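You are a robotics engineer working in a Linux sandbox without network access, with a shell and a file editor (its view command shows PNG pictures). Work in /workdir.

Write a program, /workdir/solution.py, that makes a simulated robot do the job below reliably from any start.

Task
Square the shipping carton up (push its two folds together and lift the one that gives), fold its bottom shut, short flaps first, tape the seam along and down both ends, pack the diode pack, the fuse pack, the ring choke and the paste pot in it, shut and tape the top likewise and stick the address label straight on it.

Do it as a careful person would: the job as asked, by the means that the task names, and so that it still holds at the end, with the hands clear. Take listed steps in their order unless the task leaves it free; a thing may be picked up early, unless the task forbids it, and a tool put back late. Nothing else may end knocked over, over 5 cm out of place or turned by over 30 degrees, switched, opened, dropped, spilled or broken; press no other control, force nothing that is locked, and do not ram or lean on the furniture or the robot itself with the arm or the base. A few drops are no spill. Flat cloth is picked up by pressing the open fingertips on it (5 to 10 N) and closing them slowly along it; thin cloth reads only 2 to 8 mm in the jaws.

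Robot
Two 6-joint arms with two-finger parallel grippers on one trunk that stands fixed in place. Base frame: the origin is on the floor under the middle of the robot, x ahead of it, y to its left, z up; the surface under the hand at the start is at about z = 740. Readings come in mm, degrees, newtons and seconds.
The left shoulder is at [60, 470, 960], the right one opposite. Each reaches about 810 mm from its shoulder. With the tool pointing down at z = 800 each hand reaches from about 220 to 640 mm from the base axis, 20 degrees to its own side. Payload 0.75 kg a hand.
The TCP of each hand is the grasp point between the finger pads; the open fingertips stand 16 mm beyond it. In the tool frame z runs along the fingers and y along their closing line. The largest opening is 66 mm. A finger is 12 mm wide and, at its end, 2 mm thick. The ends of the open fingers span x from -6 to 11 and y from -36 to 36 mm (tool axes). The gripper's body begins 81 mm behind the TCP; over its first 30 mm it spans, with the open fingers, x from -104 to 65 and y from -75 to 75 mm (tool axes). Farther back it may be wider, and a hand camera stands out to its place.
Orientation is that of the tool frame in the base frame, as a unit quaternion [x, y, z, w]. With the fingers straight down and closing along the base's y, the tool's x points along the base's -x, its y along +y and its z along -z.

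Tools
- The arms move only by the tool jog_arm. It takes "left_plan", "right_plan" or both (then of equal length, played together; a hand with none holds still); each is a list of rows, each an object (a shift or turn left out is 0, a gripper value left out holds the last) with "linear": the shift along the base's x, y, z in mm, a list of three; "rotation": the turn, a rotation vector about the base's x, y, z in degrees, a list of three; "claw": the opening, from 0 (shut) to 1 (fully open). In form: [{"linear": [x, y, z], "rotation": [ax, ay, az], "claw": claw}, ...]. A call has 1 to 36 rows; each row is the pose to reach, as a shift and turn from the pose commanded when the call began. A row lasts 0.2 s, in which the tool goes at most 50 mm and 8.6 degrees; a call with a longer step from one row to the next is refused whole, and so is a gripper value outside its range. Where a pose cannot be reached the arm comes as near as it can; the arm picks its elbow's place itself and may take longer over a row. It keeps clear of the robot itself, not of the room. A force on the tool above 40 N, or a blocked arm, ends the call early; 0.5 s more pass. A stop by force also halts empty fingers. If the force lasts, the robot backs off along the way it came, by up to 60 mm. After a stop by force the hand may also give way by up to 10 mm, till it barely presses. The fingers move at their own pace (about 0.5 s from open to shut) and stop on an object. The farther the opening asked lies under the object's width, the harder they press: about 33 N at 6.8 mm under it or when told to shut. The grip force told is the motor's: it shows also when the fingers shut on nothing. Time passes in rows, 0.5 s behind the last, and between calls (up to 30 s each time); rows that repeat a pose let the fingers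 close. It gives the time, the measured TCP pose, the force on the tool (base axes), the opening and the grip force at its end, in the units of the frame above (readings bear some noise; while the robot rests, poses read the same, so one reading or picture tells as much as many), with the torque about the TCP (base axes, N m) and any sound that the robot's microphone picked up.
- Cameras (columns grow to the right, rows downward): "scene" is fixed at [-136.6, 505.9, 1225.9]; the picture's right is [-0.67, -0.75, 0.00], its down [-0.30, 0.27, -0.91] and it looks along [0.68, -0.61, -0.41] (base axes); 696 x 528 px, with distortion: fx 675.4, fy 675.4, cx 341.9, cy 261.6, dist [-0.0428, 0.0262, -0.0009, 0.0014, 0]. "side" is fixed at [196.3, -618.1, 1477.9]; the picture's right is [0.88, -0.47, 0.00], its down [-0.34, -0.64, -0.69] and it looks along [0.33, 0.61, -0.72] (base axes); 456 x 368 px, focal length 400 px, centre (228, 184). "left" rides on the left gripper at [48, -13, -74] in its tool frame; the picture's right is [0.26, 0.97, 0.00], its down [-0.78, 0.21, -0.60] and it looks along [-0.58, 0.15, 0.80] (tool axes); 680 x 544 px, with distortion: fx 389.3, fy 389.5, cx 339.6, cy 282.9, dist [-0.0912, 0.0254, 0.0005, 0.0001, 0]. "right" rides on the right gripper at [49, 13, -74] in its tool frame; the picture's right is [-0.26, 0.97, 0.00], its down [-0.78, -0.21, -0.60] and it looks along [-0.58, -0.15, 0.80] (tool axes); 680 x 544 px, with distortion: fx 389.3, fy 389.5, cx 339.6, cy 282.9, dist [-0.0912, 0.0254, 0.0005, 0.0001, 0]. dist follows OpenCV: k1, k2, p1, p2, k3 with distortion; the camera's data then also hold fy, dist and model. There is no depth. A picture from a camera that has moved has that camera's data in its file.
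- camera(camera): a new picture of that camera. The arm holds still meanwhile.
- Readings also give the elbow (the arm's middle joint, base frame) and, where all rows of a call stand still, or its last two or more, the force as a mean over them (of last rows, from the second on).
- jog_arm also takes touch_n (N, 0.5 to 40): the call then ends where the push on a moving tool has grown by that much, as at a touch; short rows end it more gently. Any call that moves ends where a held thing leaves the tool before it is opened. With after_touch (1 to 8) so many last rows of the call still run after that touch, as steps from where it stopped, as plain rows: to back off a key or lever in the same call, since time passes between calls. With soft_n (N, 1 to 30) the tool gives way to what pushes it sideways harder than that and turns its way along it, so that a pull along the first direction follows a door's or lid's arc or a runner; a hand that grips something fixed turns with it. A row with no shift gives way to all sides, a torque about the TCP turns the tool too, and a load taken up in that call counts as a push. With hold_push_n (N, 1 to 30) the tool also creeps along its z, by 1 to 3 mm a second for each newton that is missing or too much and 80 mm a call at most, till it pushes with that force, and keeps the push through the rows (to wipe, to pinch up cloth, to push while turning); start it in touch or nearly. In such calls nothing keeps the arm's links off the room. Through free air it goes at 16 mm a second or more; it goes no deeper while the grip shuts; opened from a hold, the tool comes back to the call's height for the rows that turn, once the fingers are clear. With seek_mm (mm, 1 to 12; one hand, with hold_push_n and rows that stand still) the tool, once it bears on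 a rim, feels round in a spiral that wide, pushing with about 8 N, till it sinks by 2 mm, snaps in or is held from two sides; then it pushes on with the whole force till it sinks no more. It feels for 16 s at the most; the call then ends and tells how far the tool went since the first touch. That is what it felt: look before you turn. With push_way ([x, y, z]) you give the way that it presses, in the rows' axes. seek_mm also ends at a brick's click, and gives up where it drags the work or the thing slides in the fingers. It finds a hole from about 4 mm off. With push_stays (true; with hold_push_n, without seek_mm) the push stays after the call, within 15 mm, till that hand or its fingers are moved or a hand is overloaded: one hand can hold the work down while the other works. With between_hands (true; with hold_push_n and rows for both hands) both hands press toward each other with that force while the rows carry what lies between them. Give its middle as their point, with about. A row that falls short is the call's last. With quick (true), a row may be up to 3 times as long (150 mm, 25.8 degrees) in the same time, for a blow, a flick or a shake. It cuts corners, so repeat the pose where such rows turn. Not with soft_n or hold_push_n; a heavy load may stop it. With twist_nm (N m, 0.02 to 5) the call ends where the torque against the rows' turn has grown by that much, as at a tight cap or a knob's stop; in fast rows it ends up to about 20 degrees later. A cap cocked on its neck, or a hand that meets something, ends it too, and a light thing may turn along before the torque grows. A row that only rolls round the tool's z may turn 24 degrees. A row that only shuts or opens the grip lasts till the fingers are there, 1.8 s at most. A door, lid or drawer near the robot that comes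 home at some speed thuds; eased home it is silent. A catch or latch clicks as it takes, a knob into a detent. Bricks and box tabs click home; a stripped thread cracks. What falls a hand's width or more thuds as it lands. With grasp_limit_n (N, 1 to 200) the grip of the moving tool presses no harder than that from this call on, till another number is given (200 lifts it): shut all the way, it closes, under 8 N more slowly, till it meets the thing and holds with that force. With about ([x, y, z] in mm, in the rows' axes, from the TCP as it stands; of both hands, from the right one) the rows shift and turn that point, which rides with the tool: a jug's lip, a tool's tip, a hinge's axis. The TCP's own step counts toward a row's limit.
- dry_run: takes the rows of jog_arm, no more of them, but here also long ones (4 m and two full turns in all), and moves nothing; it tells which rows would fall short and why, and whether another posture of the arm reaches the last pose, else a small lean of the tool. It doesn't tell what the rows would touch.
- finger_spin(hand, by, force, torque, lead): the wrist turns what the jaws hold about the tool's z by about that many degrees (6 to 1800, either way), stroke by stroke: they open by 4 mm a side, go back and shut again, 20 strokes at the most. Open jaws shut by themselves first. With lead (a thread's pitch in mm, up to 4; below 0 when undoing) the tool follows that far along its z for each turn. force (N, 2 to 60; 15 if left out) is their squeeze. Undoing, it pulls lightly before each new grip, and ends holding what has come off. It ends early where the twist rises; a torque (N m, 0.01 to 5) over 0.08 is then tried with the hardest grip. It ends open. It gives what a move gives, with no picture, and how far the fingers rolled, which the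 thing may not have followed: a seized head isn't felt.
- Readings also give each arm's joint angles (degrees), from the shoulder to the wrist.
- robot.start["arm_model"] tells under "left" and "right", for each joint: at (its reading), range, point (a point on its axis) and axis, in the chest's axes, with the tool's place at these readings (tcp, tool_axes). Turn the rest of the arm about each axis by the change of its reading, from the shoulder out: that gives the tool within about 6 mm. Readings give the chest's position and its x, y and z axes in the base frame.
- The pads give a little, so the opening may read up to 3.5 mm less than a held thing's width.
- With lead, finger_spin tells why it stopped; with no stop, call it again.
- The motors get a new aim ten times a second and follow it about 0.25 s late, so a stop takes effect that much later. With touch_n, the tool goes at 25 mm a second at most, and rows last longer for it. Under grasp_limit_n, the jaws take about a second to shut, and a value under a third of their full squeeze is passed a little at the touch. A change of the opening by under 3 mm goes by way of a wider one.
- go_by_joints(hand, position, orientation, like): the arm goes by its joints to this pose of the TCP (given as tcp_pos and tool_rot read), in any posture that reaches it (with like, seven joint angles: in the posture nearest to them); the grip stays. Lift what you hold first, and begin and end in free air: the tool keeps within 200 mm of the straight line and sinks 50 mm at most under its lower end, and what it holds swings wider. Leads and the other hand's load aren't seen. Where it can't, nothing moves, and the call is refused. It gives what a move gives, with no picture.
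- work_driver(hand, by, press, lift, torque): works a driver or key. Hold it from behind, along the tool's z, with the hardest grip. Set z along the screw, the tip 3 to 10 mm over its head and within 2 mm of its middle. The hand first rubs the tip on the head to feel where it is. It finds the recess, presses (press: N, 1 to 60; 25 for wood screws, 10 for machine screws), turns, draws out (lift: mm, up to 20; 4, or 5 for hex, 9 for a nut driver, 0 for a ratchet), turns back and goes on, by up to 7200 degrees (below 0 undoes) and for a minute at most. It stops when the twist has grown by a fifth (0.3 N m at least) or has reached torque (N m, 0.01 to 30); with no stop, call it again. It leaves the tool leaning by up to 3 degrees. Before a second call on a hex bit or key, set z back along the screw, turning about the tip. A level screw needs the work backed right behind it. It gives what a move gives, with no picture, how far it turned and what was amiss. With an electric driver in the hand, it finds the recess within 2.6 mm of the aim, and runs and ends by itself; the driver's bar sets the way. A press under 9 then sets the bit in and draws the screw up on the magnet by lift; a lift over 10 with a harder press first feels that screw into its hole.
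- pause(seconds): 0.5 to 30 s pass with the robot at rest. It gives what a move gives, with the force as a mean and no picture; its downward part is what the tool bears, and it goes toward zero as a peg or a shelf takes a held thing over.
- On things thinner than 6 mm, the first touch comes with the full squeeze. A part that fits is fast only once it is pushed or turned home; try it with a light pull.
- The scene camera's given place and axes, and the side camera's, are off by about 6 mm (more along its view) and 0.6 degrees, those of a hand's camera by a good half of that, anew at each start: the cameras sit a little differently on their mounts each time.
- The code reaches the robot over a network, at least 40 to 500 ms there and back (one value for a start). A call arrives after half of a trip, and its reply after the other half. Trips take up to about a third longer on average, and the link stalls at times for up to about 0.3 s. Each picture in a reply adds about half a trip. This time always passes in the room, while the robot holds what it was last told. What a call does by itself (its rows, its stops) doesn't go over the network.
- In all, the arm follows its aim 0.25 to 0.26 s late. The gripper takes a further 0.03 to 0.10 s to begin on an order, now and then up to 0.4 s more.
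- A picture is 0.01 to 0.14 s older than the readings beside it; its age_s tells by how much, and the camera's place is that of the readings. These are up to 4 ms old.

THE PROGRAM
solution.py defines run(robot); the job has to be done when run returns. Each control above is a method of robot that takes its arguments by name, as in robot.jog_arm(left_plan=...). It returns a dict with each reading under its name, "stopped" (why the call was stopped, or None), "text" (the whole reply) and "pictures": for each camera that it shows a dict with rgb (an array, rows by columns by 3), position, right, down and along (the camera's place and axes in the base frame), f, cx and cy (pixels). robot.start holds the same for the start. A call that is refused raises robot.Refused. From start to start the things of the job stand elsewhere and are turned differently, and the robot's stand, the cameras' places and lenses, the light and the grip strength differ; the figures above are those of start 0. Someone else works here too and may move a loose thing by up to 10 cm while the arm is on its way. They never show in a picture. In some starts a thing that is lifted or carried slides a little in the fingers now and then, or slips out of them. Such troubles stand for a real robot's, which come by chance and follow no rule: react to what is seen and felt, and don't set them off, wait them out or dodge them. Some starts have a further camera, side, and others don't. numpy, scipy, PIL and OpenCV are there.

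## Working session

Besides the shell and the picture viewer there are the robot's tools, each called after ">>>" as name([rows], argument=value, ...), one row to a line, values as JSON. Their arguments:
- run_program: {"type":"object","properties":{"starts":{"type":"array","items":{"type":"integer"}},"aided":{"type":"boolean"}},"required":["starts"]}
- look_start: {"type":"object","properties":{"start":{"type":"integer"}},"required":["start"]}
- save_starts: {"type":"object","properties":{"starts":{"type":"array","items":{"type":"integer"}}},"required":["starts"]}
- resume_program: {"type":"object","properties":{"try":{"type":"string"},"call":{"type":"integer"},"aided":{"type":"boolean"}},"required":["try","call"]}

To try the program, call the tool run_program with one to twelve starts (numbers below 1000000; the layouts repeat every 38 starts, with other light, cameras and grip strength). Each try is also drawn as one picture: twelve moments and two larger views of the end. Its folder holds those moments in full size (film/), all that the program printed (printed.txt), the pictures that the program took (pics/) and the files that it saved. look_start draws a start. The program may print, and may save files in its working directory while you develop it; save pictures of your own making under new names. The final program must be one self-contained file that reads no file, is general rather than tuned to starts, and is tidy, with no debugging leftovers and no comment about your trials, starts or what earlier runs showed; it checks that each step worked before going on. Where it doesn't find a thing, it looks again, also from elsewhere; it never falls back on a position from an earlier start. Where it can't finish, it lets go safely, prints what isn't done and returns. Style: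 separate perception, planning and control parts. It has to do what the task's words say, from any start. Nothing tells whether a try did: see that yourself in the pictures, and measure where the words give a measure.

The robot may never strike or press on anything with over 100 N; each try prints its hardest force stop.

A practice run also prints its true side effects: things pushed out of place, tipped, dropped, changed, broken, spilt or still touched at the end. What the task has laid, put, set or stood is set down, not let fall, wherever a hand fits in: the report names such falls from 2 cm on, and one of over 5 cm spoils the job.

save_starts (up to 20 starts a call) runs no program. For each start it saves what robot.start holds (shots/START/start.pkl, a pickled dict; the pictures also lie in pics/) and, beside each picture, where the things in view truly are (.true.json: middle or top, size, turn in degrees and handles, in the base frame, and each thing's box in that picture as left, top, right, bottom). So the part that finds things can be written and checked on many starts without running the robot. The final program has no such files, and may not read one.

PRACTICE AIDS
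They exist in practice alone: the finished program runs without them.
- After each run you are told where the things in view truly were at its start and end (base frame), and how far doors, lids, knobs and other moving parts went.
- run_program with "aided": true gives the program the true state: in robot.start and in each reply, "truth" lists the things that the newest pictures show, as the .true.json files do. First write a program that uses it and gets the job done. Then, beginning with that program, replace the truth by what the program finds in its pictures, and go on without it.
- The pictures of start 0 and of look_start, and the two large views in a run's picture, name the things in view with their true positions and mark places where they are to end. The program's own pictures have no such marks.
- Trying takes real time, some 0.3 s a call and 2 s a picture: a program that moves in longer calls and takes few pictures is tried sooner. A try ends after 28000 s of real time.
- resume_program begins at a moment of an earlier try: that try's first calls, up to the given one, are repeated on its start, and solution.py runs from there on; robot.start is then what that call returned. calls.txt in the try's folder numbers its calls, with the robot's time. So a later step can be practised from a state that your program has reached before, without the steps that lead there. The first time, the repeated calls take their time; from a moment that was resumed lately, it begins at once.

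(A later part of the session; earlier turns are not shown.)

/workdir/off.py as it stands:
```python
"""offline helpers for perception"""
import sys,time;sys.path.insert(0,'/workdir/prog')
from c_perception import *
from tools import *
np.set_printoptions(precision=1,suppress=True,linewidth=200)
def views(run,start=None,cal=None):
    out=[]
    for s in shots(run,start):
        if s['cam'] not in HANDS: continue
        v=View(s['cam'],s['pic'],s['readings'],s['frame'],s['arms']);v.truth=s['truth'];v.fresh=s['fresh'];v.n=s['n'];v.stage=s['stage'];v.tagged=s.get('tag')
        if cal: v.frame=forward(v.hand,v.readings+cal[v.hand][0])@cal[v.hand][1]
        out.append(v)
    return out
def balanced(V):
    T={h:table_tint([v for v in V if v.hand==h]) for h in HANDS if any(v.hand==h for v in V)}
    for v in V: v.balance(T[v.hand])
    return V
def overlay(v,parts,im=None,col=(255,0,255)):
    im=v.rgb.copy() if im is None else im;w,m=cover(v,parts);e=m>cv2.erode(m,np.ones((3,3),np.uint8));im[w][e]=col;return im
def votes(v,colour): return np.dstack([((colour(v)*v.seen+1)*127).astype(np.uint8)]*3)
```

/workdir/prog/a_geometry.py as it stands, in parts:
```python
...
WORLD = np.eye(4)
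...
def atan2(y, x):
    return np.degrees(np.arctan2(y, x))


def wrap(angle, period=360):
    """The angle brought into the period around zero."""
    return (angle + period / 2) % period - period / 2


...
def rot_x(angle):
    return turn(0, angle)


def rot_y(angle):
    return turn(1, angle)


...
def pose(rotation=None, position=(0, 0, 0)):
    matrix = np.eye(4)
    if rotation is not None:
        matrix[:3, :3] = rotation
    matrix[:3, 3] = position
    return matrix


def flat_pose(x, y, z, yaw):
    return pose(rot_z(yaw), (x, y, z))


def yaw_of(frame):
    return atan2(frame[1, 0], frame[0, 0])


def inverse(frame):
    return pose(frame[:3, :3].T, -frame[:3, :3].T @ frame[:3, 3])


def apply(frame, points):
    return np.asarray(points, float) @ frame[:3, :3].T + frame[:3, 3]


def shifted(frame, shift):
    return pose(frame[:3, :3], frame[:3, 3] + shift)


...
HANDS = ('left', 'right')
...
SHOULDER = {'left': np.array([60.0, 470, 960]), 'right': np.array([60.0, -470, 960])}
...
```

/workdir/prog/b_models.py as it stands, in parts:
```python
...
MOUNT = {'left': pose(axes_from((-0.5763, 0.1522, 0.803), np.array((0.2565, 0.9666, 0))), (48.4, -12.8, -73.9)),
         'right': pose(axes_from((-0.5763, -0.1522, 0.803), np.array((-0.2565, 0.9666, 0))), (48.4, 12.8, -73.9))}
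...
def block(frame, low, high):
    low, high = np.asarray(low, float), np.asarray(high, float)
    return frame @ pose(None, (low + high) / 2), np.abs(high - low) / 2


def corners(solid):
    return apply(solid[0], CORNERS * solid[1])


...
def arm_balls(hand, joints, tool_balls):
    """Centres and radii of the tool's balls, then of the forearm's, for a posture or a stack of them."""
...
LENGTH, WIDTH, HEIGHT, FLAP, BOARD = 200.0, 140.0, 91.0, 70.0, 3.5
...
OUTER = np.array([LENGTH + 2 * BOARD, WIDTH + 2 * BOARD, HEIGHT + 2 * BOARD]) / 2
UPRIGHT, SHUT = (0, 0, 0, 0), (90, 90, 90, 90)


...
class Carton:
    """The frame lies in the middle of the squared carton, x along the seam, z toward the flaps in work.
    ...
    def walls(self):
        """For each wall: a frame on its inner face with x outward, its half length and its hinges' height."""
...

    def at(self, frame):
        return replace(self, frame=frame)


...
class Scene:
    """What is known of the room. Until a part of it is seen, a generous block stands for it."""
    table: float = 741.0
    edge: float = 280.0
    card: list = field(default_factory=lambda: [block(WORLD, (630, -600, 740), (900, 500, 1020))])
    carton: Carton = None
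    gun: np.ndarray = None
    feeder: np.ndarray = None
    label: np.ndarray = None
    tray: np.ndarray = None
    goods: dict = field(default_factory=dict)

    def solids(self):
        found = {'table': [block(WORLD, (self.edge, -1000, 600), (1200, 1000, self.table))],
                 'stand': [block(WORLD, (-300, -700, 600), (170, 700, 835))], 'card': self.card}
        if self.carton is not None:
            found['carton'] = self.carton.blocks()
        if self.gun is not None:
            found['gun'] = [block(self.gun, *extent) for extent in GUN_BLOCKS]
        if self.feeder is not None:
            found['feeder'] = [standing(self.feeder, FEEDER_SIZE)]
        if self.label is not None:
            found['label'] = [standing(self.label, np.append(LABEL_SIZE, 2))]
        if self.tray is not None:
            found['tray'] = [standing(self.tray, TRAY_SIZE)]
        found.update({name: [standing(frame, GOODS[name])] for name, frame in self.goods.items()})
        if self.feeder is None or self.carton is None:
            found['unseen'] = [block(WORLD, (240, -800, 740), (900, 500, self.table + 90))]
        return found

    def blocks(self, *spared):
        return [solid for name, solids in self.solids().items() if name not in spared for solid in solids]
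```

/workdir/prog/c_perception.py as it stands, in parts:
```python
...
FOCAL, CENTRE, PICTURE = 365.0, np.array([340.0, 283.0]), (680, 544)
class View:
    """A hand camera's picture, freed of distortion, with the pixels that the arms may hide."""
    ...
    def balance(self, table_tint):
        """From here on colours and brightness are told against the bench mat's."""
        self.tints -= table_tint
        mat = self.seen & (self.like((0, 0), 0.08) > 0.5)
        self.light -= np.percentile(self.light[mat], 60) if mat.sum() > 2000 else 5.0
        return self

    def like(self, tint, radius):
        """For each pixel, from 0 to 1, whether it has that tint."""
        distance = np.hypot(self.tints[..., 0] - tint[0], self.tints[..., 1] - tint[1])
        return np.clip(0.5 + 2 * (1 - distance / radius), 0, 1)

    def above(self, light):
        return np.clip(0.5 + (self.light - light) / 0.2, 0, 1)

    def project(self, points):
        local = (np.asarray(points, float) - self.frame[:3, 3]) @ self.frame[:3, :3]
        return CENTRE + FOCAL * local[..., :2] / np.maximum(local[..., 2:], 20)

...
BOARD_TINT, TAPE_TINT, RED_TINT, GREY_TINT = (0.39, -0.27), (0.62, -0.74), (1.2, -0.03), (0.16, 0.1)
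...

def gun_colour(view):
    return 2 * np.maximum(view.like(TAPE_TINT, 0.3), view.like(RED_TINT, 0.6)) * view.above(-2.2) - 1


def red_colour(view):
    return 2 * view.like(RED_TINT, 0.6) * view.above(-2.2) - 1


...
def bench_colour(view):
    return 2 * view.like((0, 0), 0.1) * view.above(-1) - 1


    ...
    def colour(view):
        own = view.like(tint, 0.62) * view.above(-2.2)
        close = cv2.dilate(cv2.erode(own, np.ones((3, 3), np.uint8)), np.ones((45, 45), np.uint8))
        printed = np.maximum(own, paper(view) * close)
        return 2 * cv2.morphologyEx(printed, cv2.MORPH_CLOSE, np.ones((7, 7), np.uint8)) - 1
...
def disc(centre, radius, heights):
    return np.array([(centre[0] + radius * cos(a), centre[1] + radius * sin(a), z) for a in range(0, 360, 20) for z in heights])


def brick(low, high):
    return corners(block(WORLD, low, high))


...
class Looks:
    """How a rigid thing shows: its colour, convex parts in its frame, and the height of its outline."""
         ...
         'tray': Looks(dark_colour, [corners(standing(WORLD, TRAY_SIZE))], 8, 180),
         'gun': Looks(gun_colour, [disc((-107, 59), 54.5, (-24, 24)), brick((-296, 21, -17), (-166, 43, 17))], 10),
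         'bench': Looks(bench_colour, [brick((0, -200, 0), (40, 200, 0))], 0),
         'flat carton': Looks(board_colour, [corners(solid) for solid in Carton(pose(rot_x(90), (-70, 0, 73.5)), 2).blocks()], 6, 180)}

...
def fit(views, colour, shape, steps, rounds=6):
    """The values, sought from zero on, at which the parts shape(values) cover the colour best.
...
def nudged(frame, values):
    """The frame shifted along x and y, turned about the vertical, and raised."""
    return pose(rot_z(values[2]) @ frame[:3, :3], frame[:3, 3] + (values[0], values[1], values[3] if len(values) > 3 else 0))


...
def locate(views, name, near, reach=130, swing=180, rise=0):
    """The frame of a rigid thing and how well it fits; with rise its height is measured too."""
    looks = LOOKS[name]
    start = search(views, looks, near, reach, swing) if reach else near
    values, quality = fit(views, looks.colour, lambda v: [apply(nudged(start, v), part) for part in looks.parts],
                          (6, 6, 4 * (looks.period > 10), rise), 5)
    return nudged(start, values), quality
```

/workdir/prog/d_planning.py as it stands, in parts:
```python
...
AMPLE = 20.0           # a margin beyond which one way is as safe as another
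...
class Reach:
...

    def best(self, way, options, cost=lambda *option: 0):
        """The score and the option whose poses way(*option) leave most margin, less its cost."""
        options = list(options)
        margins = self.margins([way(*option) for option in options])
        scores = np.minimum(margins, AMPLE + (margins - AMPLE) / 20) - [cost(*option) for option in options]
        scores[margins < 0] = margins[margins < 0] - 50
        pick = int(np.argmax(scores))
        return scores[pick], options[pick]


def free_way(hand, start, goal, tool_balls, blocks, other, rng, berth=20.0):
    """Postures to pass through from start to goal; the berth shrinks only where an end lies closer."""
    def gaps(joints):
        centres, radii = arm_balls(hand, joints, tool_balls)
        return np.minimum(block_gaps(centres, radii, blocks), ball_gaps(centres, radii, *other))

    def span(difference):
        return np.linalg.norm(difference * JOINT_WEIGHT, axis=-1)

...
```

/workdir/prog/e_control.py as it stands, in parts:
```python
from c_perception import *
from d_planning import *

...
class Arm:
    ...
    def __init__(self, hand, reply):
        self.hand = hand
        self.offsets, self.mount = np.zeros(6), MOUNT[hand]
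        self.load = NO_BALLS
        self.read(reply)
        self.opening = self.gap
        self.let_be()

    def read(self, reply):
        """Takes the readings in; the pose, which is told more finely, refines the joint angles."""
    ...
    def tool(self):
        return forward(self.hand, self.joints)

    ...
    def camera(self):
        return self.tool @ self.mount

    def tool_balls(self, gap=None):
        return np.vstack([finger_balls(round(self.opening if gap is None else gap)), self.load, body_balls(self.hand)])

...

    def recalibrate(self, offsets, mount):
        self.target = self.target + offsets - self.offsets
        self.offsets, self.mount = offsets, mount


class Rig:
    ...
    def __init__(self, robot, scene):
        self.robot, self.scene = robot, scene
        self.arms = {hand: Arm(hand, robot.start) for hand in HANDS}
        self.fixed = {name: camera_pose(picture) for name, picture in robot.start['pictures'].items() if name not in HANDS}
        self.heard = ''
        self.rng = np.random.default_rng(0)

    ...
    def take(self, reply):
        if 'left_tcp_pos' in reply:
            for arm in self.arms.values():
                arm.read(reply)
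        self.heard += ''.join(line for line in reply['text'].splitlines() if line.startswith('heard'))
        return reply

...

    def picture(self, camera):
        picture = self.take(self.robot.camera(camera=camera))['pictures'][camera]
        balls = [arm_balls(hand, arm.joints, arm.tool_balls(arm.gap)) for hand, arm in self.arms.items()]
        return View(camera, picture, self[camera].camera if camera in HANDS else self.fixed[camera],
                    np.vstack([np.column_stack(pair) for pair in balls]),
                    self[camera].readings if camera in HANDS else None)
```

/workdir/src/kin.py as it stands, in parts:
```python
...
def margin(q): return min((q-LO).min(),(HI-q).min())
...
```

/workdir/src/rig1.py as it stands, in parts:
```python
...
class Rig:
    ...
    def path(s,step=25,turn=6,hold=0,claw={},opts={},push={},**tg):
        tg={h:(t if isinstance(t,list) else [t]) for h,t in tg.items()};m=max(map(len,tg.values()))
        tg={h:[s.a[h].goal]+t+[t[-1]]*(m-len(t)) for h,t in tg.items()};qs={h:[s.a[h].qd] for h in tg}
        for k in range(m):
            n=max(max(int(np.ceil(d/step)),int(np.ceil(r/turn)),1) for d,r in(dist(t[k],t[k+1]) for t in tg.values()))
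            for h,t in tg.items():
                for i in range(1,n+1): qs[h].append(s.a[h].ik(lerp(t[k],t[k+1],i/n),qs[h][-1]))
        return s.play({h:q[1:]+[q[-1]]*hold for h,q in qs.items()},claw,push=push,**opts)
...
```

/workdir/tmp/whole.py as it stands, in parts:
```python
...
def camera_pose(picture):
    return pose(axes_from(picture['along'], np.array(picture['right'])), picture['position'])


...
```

View /workdir/tmp/a.png

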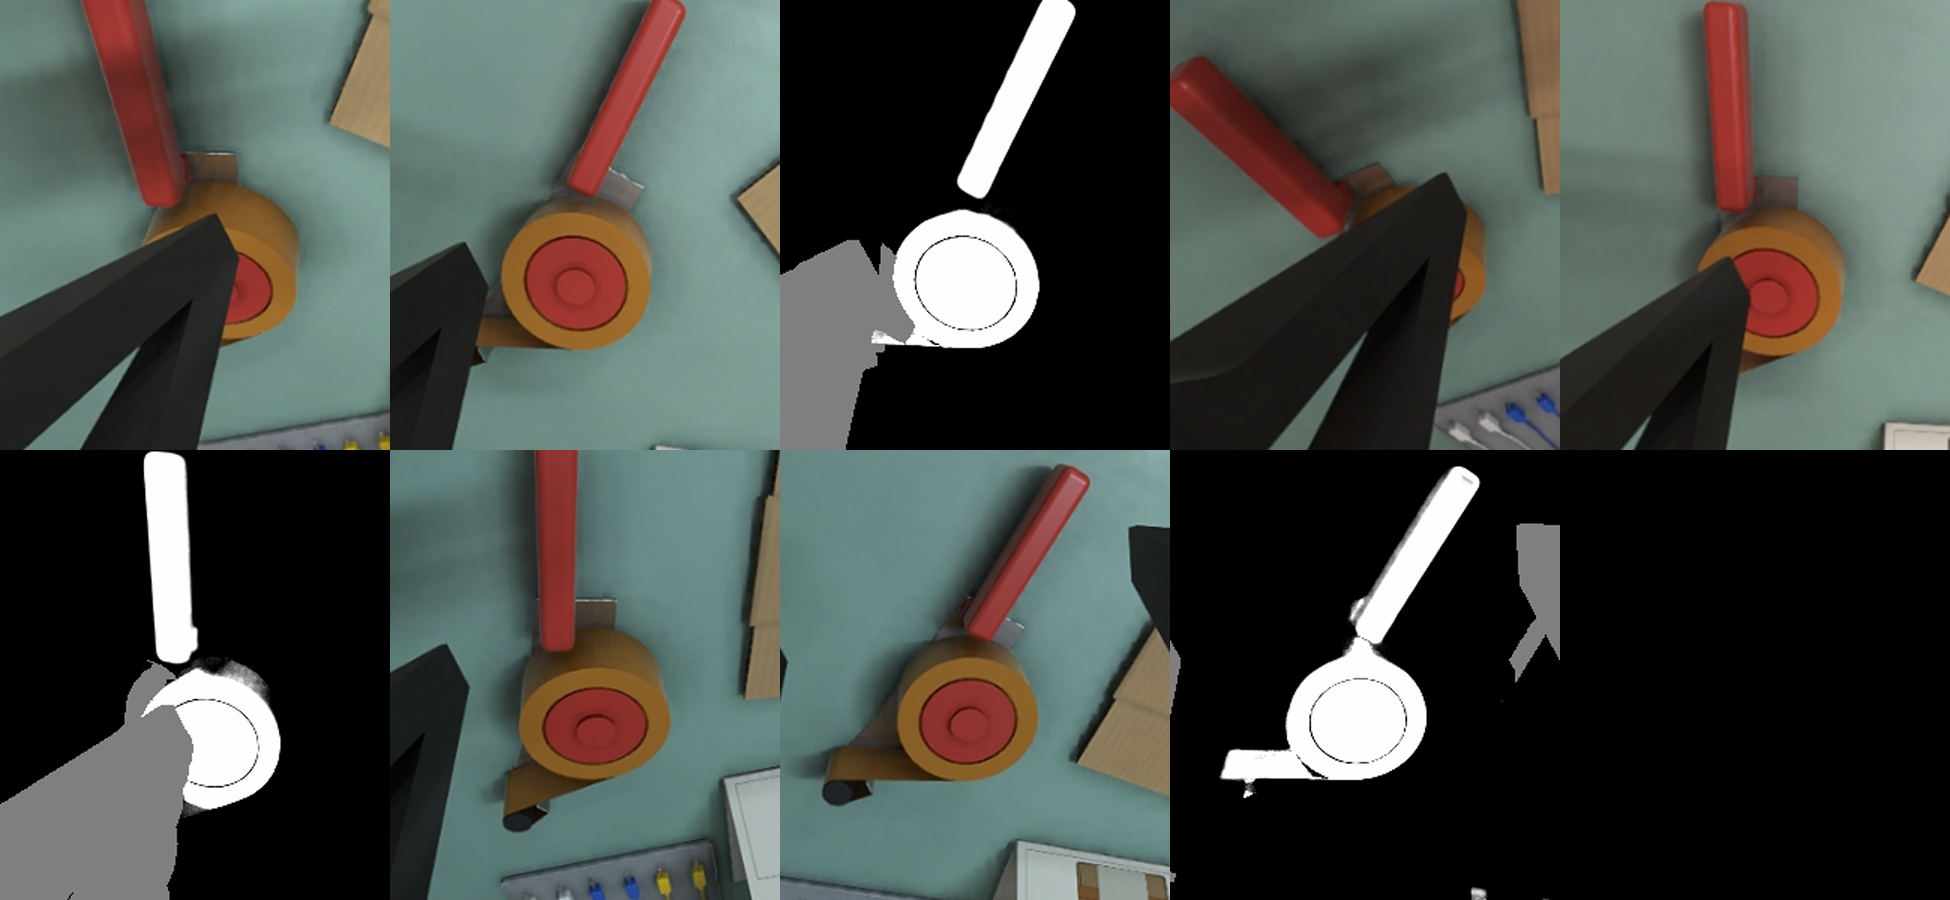

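```bash
cd /workdir; cat > tmp/t6.py <<'EOF'
import sys;sys.path.insert(0,'/workdir')
from off import *
C=pickle.load(open('tmp/cal50.pkl','rb'));ims=[]
Zs={3:737.2,9:742,15:740.3,16:741.5,27:740.2,34:740.7}
for st in Zs:
    V=balanced(views(50,st,C[st][0]));T=V[-1].truth['red tape gun'];G=flat_pose(*T['centre'][:2],Zs[st]+29,T['yaw'])@pose(None,(142.6-107,-47.5+59,0))
    vs=[V[k] for k in(13,14,15,18,19,20)]
    def shape(v):
        F=nudged(G,v[:3])@pose(None,(107,-59,0))
        return [apply(F,disc((-107,59),37+v[3],(23+v[4],))),apply(F,brick((-296+v[5],21+v[7],-15+v[9]),(-166+v[6],43+v[8],15+v[10])))]
    v,q=fit(vs,red_colour,shape,(4,4,2,2,3,3,3,2,2,3,3),5);print(st,v,round(q,2))
EOF
python tmp/t6.py
```

```text
3 [ 0.   0.   0.  -0.4  0.6  2.2  0.   1.6 -2.   0.2 -0.8] 0.87
9 [-7.5 -6.5 -0.8 -0.4  0.   0.  -0.4 -0.6 -2.8  1.9 -1.9] 0.9
15 [ 4.   0.   0.  -0.2 -0.8  0.6 -0.6  1.5 -1.9 -1.3 -3.6] 0.88
16 [ 8.   4.   0.  -1.5  3.4  1.5  0.2 -0.8 -4.5  0.4 -1.3] 0.9
27 [-1.  -4.   0.  -0.2  1.7 -0.4 -1.7  2.8  0.4  2.6 -1.5] 0.9
34 [-5.  -4.   0.   0.  -4.5 -1.3 -3.6  1.8 -0.4  0.  -3. ] 0.85
```

```bash
cd /workdir; python - <<'EOF'
p='prog/c_perception.py';s=open(p).read()
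a=s.index('def gun_colour');b=s.index('def red_colour');s=s[:a]+s[b:]
s=s.replace('''    return 2 * view.like((0, 0), 0.1) * view.above(-1) - 1
''','''    unsure = np.maximum.reduce([view.like(BOARD_TINT, 0.15), view.like(TAPE_TINT, 0.35), view.like(RED_TINT, 0.6)])
    return 2 * view.like((0, 0), 0.1) * view.above(-1) - 1 + unsure


def tape_colour(view):
    return 2 * view.like(TAPE_TINT, 0.3) - 1
''')
s=s.replace('''         'gun': Looks(gun_colour, [disc((-107, 59), 54.5, (-24, 24)), brick((-296, 21, -17), (-166, 43, 17))], 10),
         'bench': Looks(bench_colour, [brick((0, -200, 0), (40, 200, 0))], 0),
         'flat carton': Looks(board_colour, [corners(solid) for solid in Carton(pose(rot_x(90), (-70, 0, 73.5)), 2).blocks()], 6, 180)}''',
'''         'gun': Looks(red_colour, [disc((-107, 59), 36.7, (23.5,)), brick((-296, 22, -14), (-167, 42, 13))], 15),
         'flat carton': Looks(board_colour, [corners(solid) for solid in flat_carton(WORLD).blocks()], 6, 180)}''')
s+='''

def locate_carton(views, carton, skew=False, flaps=()):
    """The carton as the views show it, and how well it fits; its skew and the named up flaps are measured too."""
    def changed(start, values):
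        return replace(start, frame=nudged(start.frame, values[:3]), skew=float(np.clip(start.skew + values[3], 2, 135)),
                       up=tuple(np.clip(start.up + values[4:], -60, 92)))

    def fitted(start, steps, rounds):
        values, quality = fit(views, board_colour, lambda v: [corners(solid) for solid in changed(start, v).blocks()], steps, rounds)
        return changed(start, values), quality

    rough, _ = fitted(carton, (32, 32, 8, 0, 0, 0, 0, 0), 3)
    return fitted(rough, (4, 4, 2, 8 * skew, *(16 * (k in flaps) for k in range(4))), 5)


def find_edge(views, table):
    """A frame on the bench's near edge, with x pointing inward."""
    ends = np.array([(280, -700, table), (280, -250, table)])

    def line(values):
        return ends + np.outer((values[0] + values[1], values[0] - values[1]), X)

    values, _ = fit(views, bench_colour, lambda v: [np.vstack([line(v), ends + 150 * X])], (16, 8))
    right, left = line(values)
    return flat_pose(*(right + left) / 2, atan2(right[0] - left[0], left[1] - right[1]))


def share_of(views, colour, points):
    """In what share of the points, as far as the views see them, the colour shows."""
    votes = []
    for view in views:
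        pixels = view.project(points).round().astype(int)
        columns, rows = pixels[((pixels >= 0) & (pixels < PICTURE)).all(1)].T
        votes += list(colour(view)[rows, columns][view.seen[rows, columns]] > 0)
    return np.mean(votes) if len(votes) > len(points) / 4 else np.nan
'''
open(p,'w').write(s)
p='prog/b_models.py';s=open(p).read()
s=s.replace('''    def at(self, frame):
        return replace(self, frame=frame)
''','''    def flap(self, index, angle):
        """A frame on the hinge of an up flap at that angle: x out of its outer face, z toward its edge."""
        wall, _, hinge = self.walls()[index]
        return wall @ pose(rot_y(-angle), (0, 0, hinge))

    def at(self, frame):
        return replace(self, frame=frame)

    def on(self, table):
        """The same carton, raised or lowered to rest on the table."""
        return self.at(shifted(self.frame, Z * (table - min(corners(solid)[:, 2].min() for solid in self.blocks()))))

    def footing(self):
        """For a carton that lies on its wall: a frame under that wall's middle, x toward the right fold, z up."""
        return self.frame @ inverse(LYING)


def flat_carton(middle):
    return Carton(middle @ pose(None, (-WIDTH / 2, 0, 0)) @ LYING, FLAT)
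''')
s=s.replace('''UPRIGHT, SHUT = (0, 0, 0, 0), (90, 90, 90, 90)
''','''UPRIGHT, SHUT, FLAT = (0, 0, 0, 0), (90, 90, 90, 90), 2.0
LYING = pose(rot_x(90), (0, 0, OUTER[1]))
''')
s=s.replace("    edge: float = 280.0\n","    edge: np.ndarray = field(default_factory=lambda: flat_pose(280, -475, 741, 0))\n")
s=s.replace('''        found = {'table': [block(WORLD, (self.edge, -1000, 600), (1200, 1000, self.table))],
                 'stand': [block(WORLD, (-300, -700, 600), (170, 700, 835))], 'card': self.card}''','''        found = {'table': [block(self.edge, (0, -600, -100), (900, 1500, 0))], 'card': self.card,
                 'stand': [block(WORLD, (-300, -700, 600), (170, 700, 835))]
                 + [block(pose(None, place), (-55, -55, -130), (55, 55, 25)) for place in SHOULDER.values()]}''')
s=s.replace('''    def blocks(self, *spared):''','''    def only(self, *names):
        return [solid for name in names for solid in self.solids()[name]]

    def blocks(self, *spared):''')
open(p,'w').write(s)
p='prog/d_planning.py';s=open(p).read()
a=s.index('    def best(self, way');b=s.index('def free_way')
s=s[:a]+'''    def best(self, tool, samples, options):
        """Of the options, each a cost and a value, the one whose poses tool(value, *sample) leave most margin.

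        Returns the margin less the cost, and the function tool with that value filled in.
        """
        costs, values = zip(*options)
        margins = self.margins([[tool(value, *sample) for sample in samples] for value in values])
        scores = np.where(margins < 0, margins - 10, np.maximum(np.minimum(margins, AMPLE) - costs, margins / 10))
        pick = int(np.argmax(scores + margins / 100))
        return scores[pick], functools.partial(tool, values[pick])


'''+s[b:]
open(p,'w').write(s)
p='prog/e_control.py';s=open(p).read()
a=s.index('    def picture(self, camera)')
s=s[:a]+'''    def picture(self, hand):
        picture = self.take(self.robot.camera(camera=hand))['pictures'][hand]
        balls = [np.column_stack(arm_balls(arm.hand, arm.joints, arm.tool_balls(arm.gap))) for arm in self.arms.values()]
        view = View(hand, picture, self[hand].readings, self[hand].camera, np.vstack(balls))
        return view if self[hand].tint is None else view.balance(self[hand].tint)
'''
s=s.replace("        self.fixed = {name: camera_pose(picture) for name, picture in robot.start['pictures'].items() if name not in HANDS}\n","")
s=s.replace("self.offsets, self.mount = np.zeros(6), MOUNT[hand]\n","self.offsets, self.mount, self.tint = np.zeros(6), MOUNT[hand], None\n")
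s=s.replace('''    def recalibrate(self, offsets, mount):
        self.target = self.target + offsets - self.offsets
        self.offsets, self.mount = offsets, mount''','''    def recalibrate(self, offsets, mount, tint):
        self.target = self.target + offsets - self.offsets
        self.offsets, self.mount, self.tint = offsets, mount, tint''')
s=s.replace("from d_planning import *","from d_stages import *")
open(p,'w').write(s)
EOF
cat > tmp/t3.py <<'EOF'
import sys;sys.path.insert(0,'/workdir')
from off import *
C=pickle.load(open('tmp/cal50.pkl','rb'));ims=[]
Zs={3:737.2,9:742,15:740.3,16:741.5,27:740.2,34:740.7}
for st in Zs:
    V=balanced(views(50,st,C[st][0]));T=V[-1].truth;o=f'{st}';tz=Zs[st]
    F=lambda k:flat_pose(*T[k]['centre'],T[k]['yaw']);true=F('red tape gun')@pose(None,(142.6,-47.5,0))
    for vs in(V[20:21],V[15:16],[V[15],V[20]]):
        f,q=locate(vs,'gun',flat_pose(620,-520,tz+29,0),220);o+=f' | {apply(f,(-142.6,47.5,0))-T["red tape gun"]["centre"]} {wrap(yaw_of(f)-yaw_of(true)):.1f} q{q:.2f}'
    for vs in(V[20:21],V[19:21]):
        e=find_edge(vs,tz);o+=f' edge {e[0,3]:.1f} {yaw_of(e):.1f}'
    t=time.time();c,q=locate_carton(V[18:21],flat_carton(F('c')@flat_pose(120,40,tz-742,10)),True);o+=f" c {c.footing()[:3,3]-T['c']['centre']} {c.skew:.1f} q{q:.2f} {time.time()-t:.1f}s"
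    print(o)
EOF
python tmp/t3.py
```

```text
3 | [ 0.6 -4.3 -2.8] -3.0 q0.62 | [ 0.6 -7.5 -2.8] -4.0 q0.49 | [ 1.  -6.  -2.8] -3.5 q0.54 edge 281.0 0.8 edge 281.0 0.8 c [-2.7  2.8 -4.8] 2.0 q0.83 0.4s
9 | [-7.9 -6.1  2. ] 0.0 q0.91 | [-8.  -6.2  2. ] 0.0 q0.89 | [-7.6 -6.1  2. ] 0.0 q0.90 edge 218.0 -1.4 edge 222.0 0.3 c [-7.2 -2.8  0. ] 3.0 q0.87 0.4s
15 | [4.1 1.6 0.3] 1.0 q0.88 | [  7.6 -10.4   0.3] -6.5 q0.42 | [3.7 2.  0.3] 1.0 q0.86 edge 216.0 3.1 edge 216.0 3.1 c [-1.6  1.8 -1.7] 2.0 q0.81 0.4s
16 | [8.6 1.6 1.5] 0.0 q0.87 | [10.3  1.9  1.5] 0.0 q0.94 | [9.1 1.9 1.5] 0.0 q0.89 edge 287.0 0.6 edge 287.0 0.6 c [ 4.2  4.5 -0.5] 2.0 q0.86 0.4s
27 | [-1.6 -1.3  0.2] 1.0 q0.87 | [ 0.5 -9.8  0.2] -4.0 q0.60 | [-1.3 -2.1  0.2] 0.8 q0.88 edge 232.0 1.4 edge 231.5 1.4 c [-1.3 -2.7 -1.8] 2.0 q0.86 0.4s
34 | [-6.1  2.9  0.7] 4.0 q0.51 | [-7.7 -8.   0.7] -3.0 q0.55 | [-8.5 -6.1  0.7] -2.5 q0.65 edge 272.0 -0.1 edge 272.0 -0.2 c [-7.2 -1.8 -1.3] 2.0 q0.84 0.4s
```

```bash
cd /workdir; ls; wc -l prog/*.py
```

```text
ba1.py
ba2.py
ba3.py
ba4.py
build.py
cr.py
dev.py
dry.py
fake.py
g1.py
g2.py
g3.py
g4.py
g5.py
g6.py
hull.py
off.py
pics
prog
runs
shots
show.py
solution.py
src
start0
tmp
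tools.py
  210 prog/a_geometry.py
  179 prog/b_models.py
  366 prog/c_perception.py
  152 prog/d_planning.py
  202 prog/e_control.py
   52 prog/f_job.py
 1161 total
```

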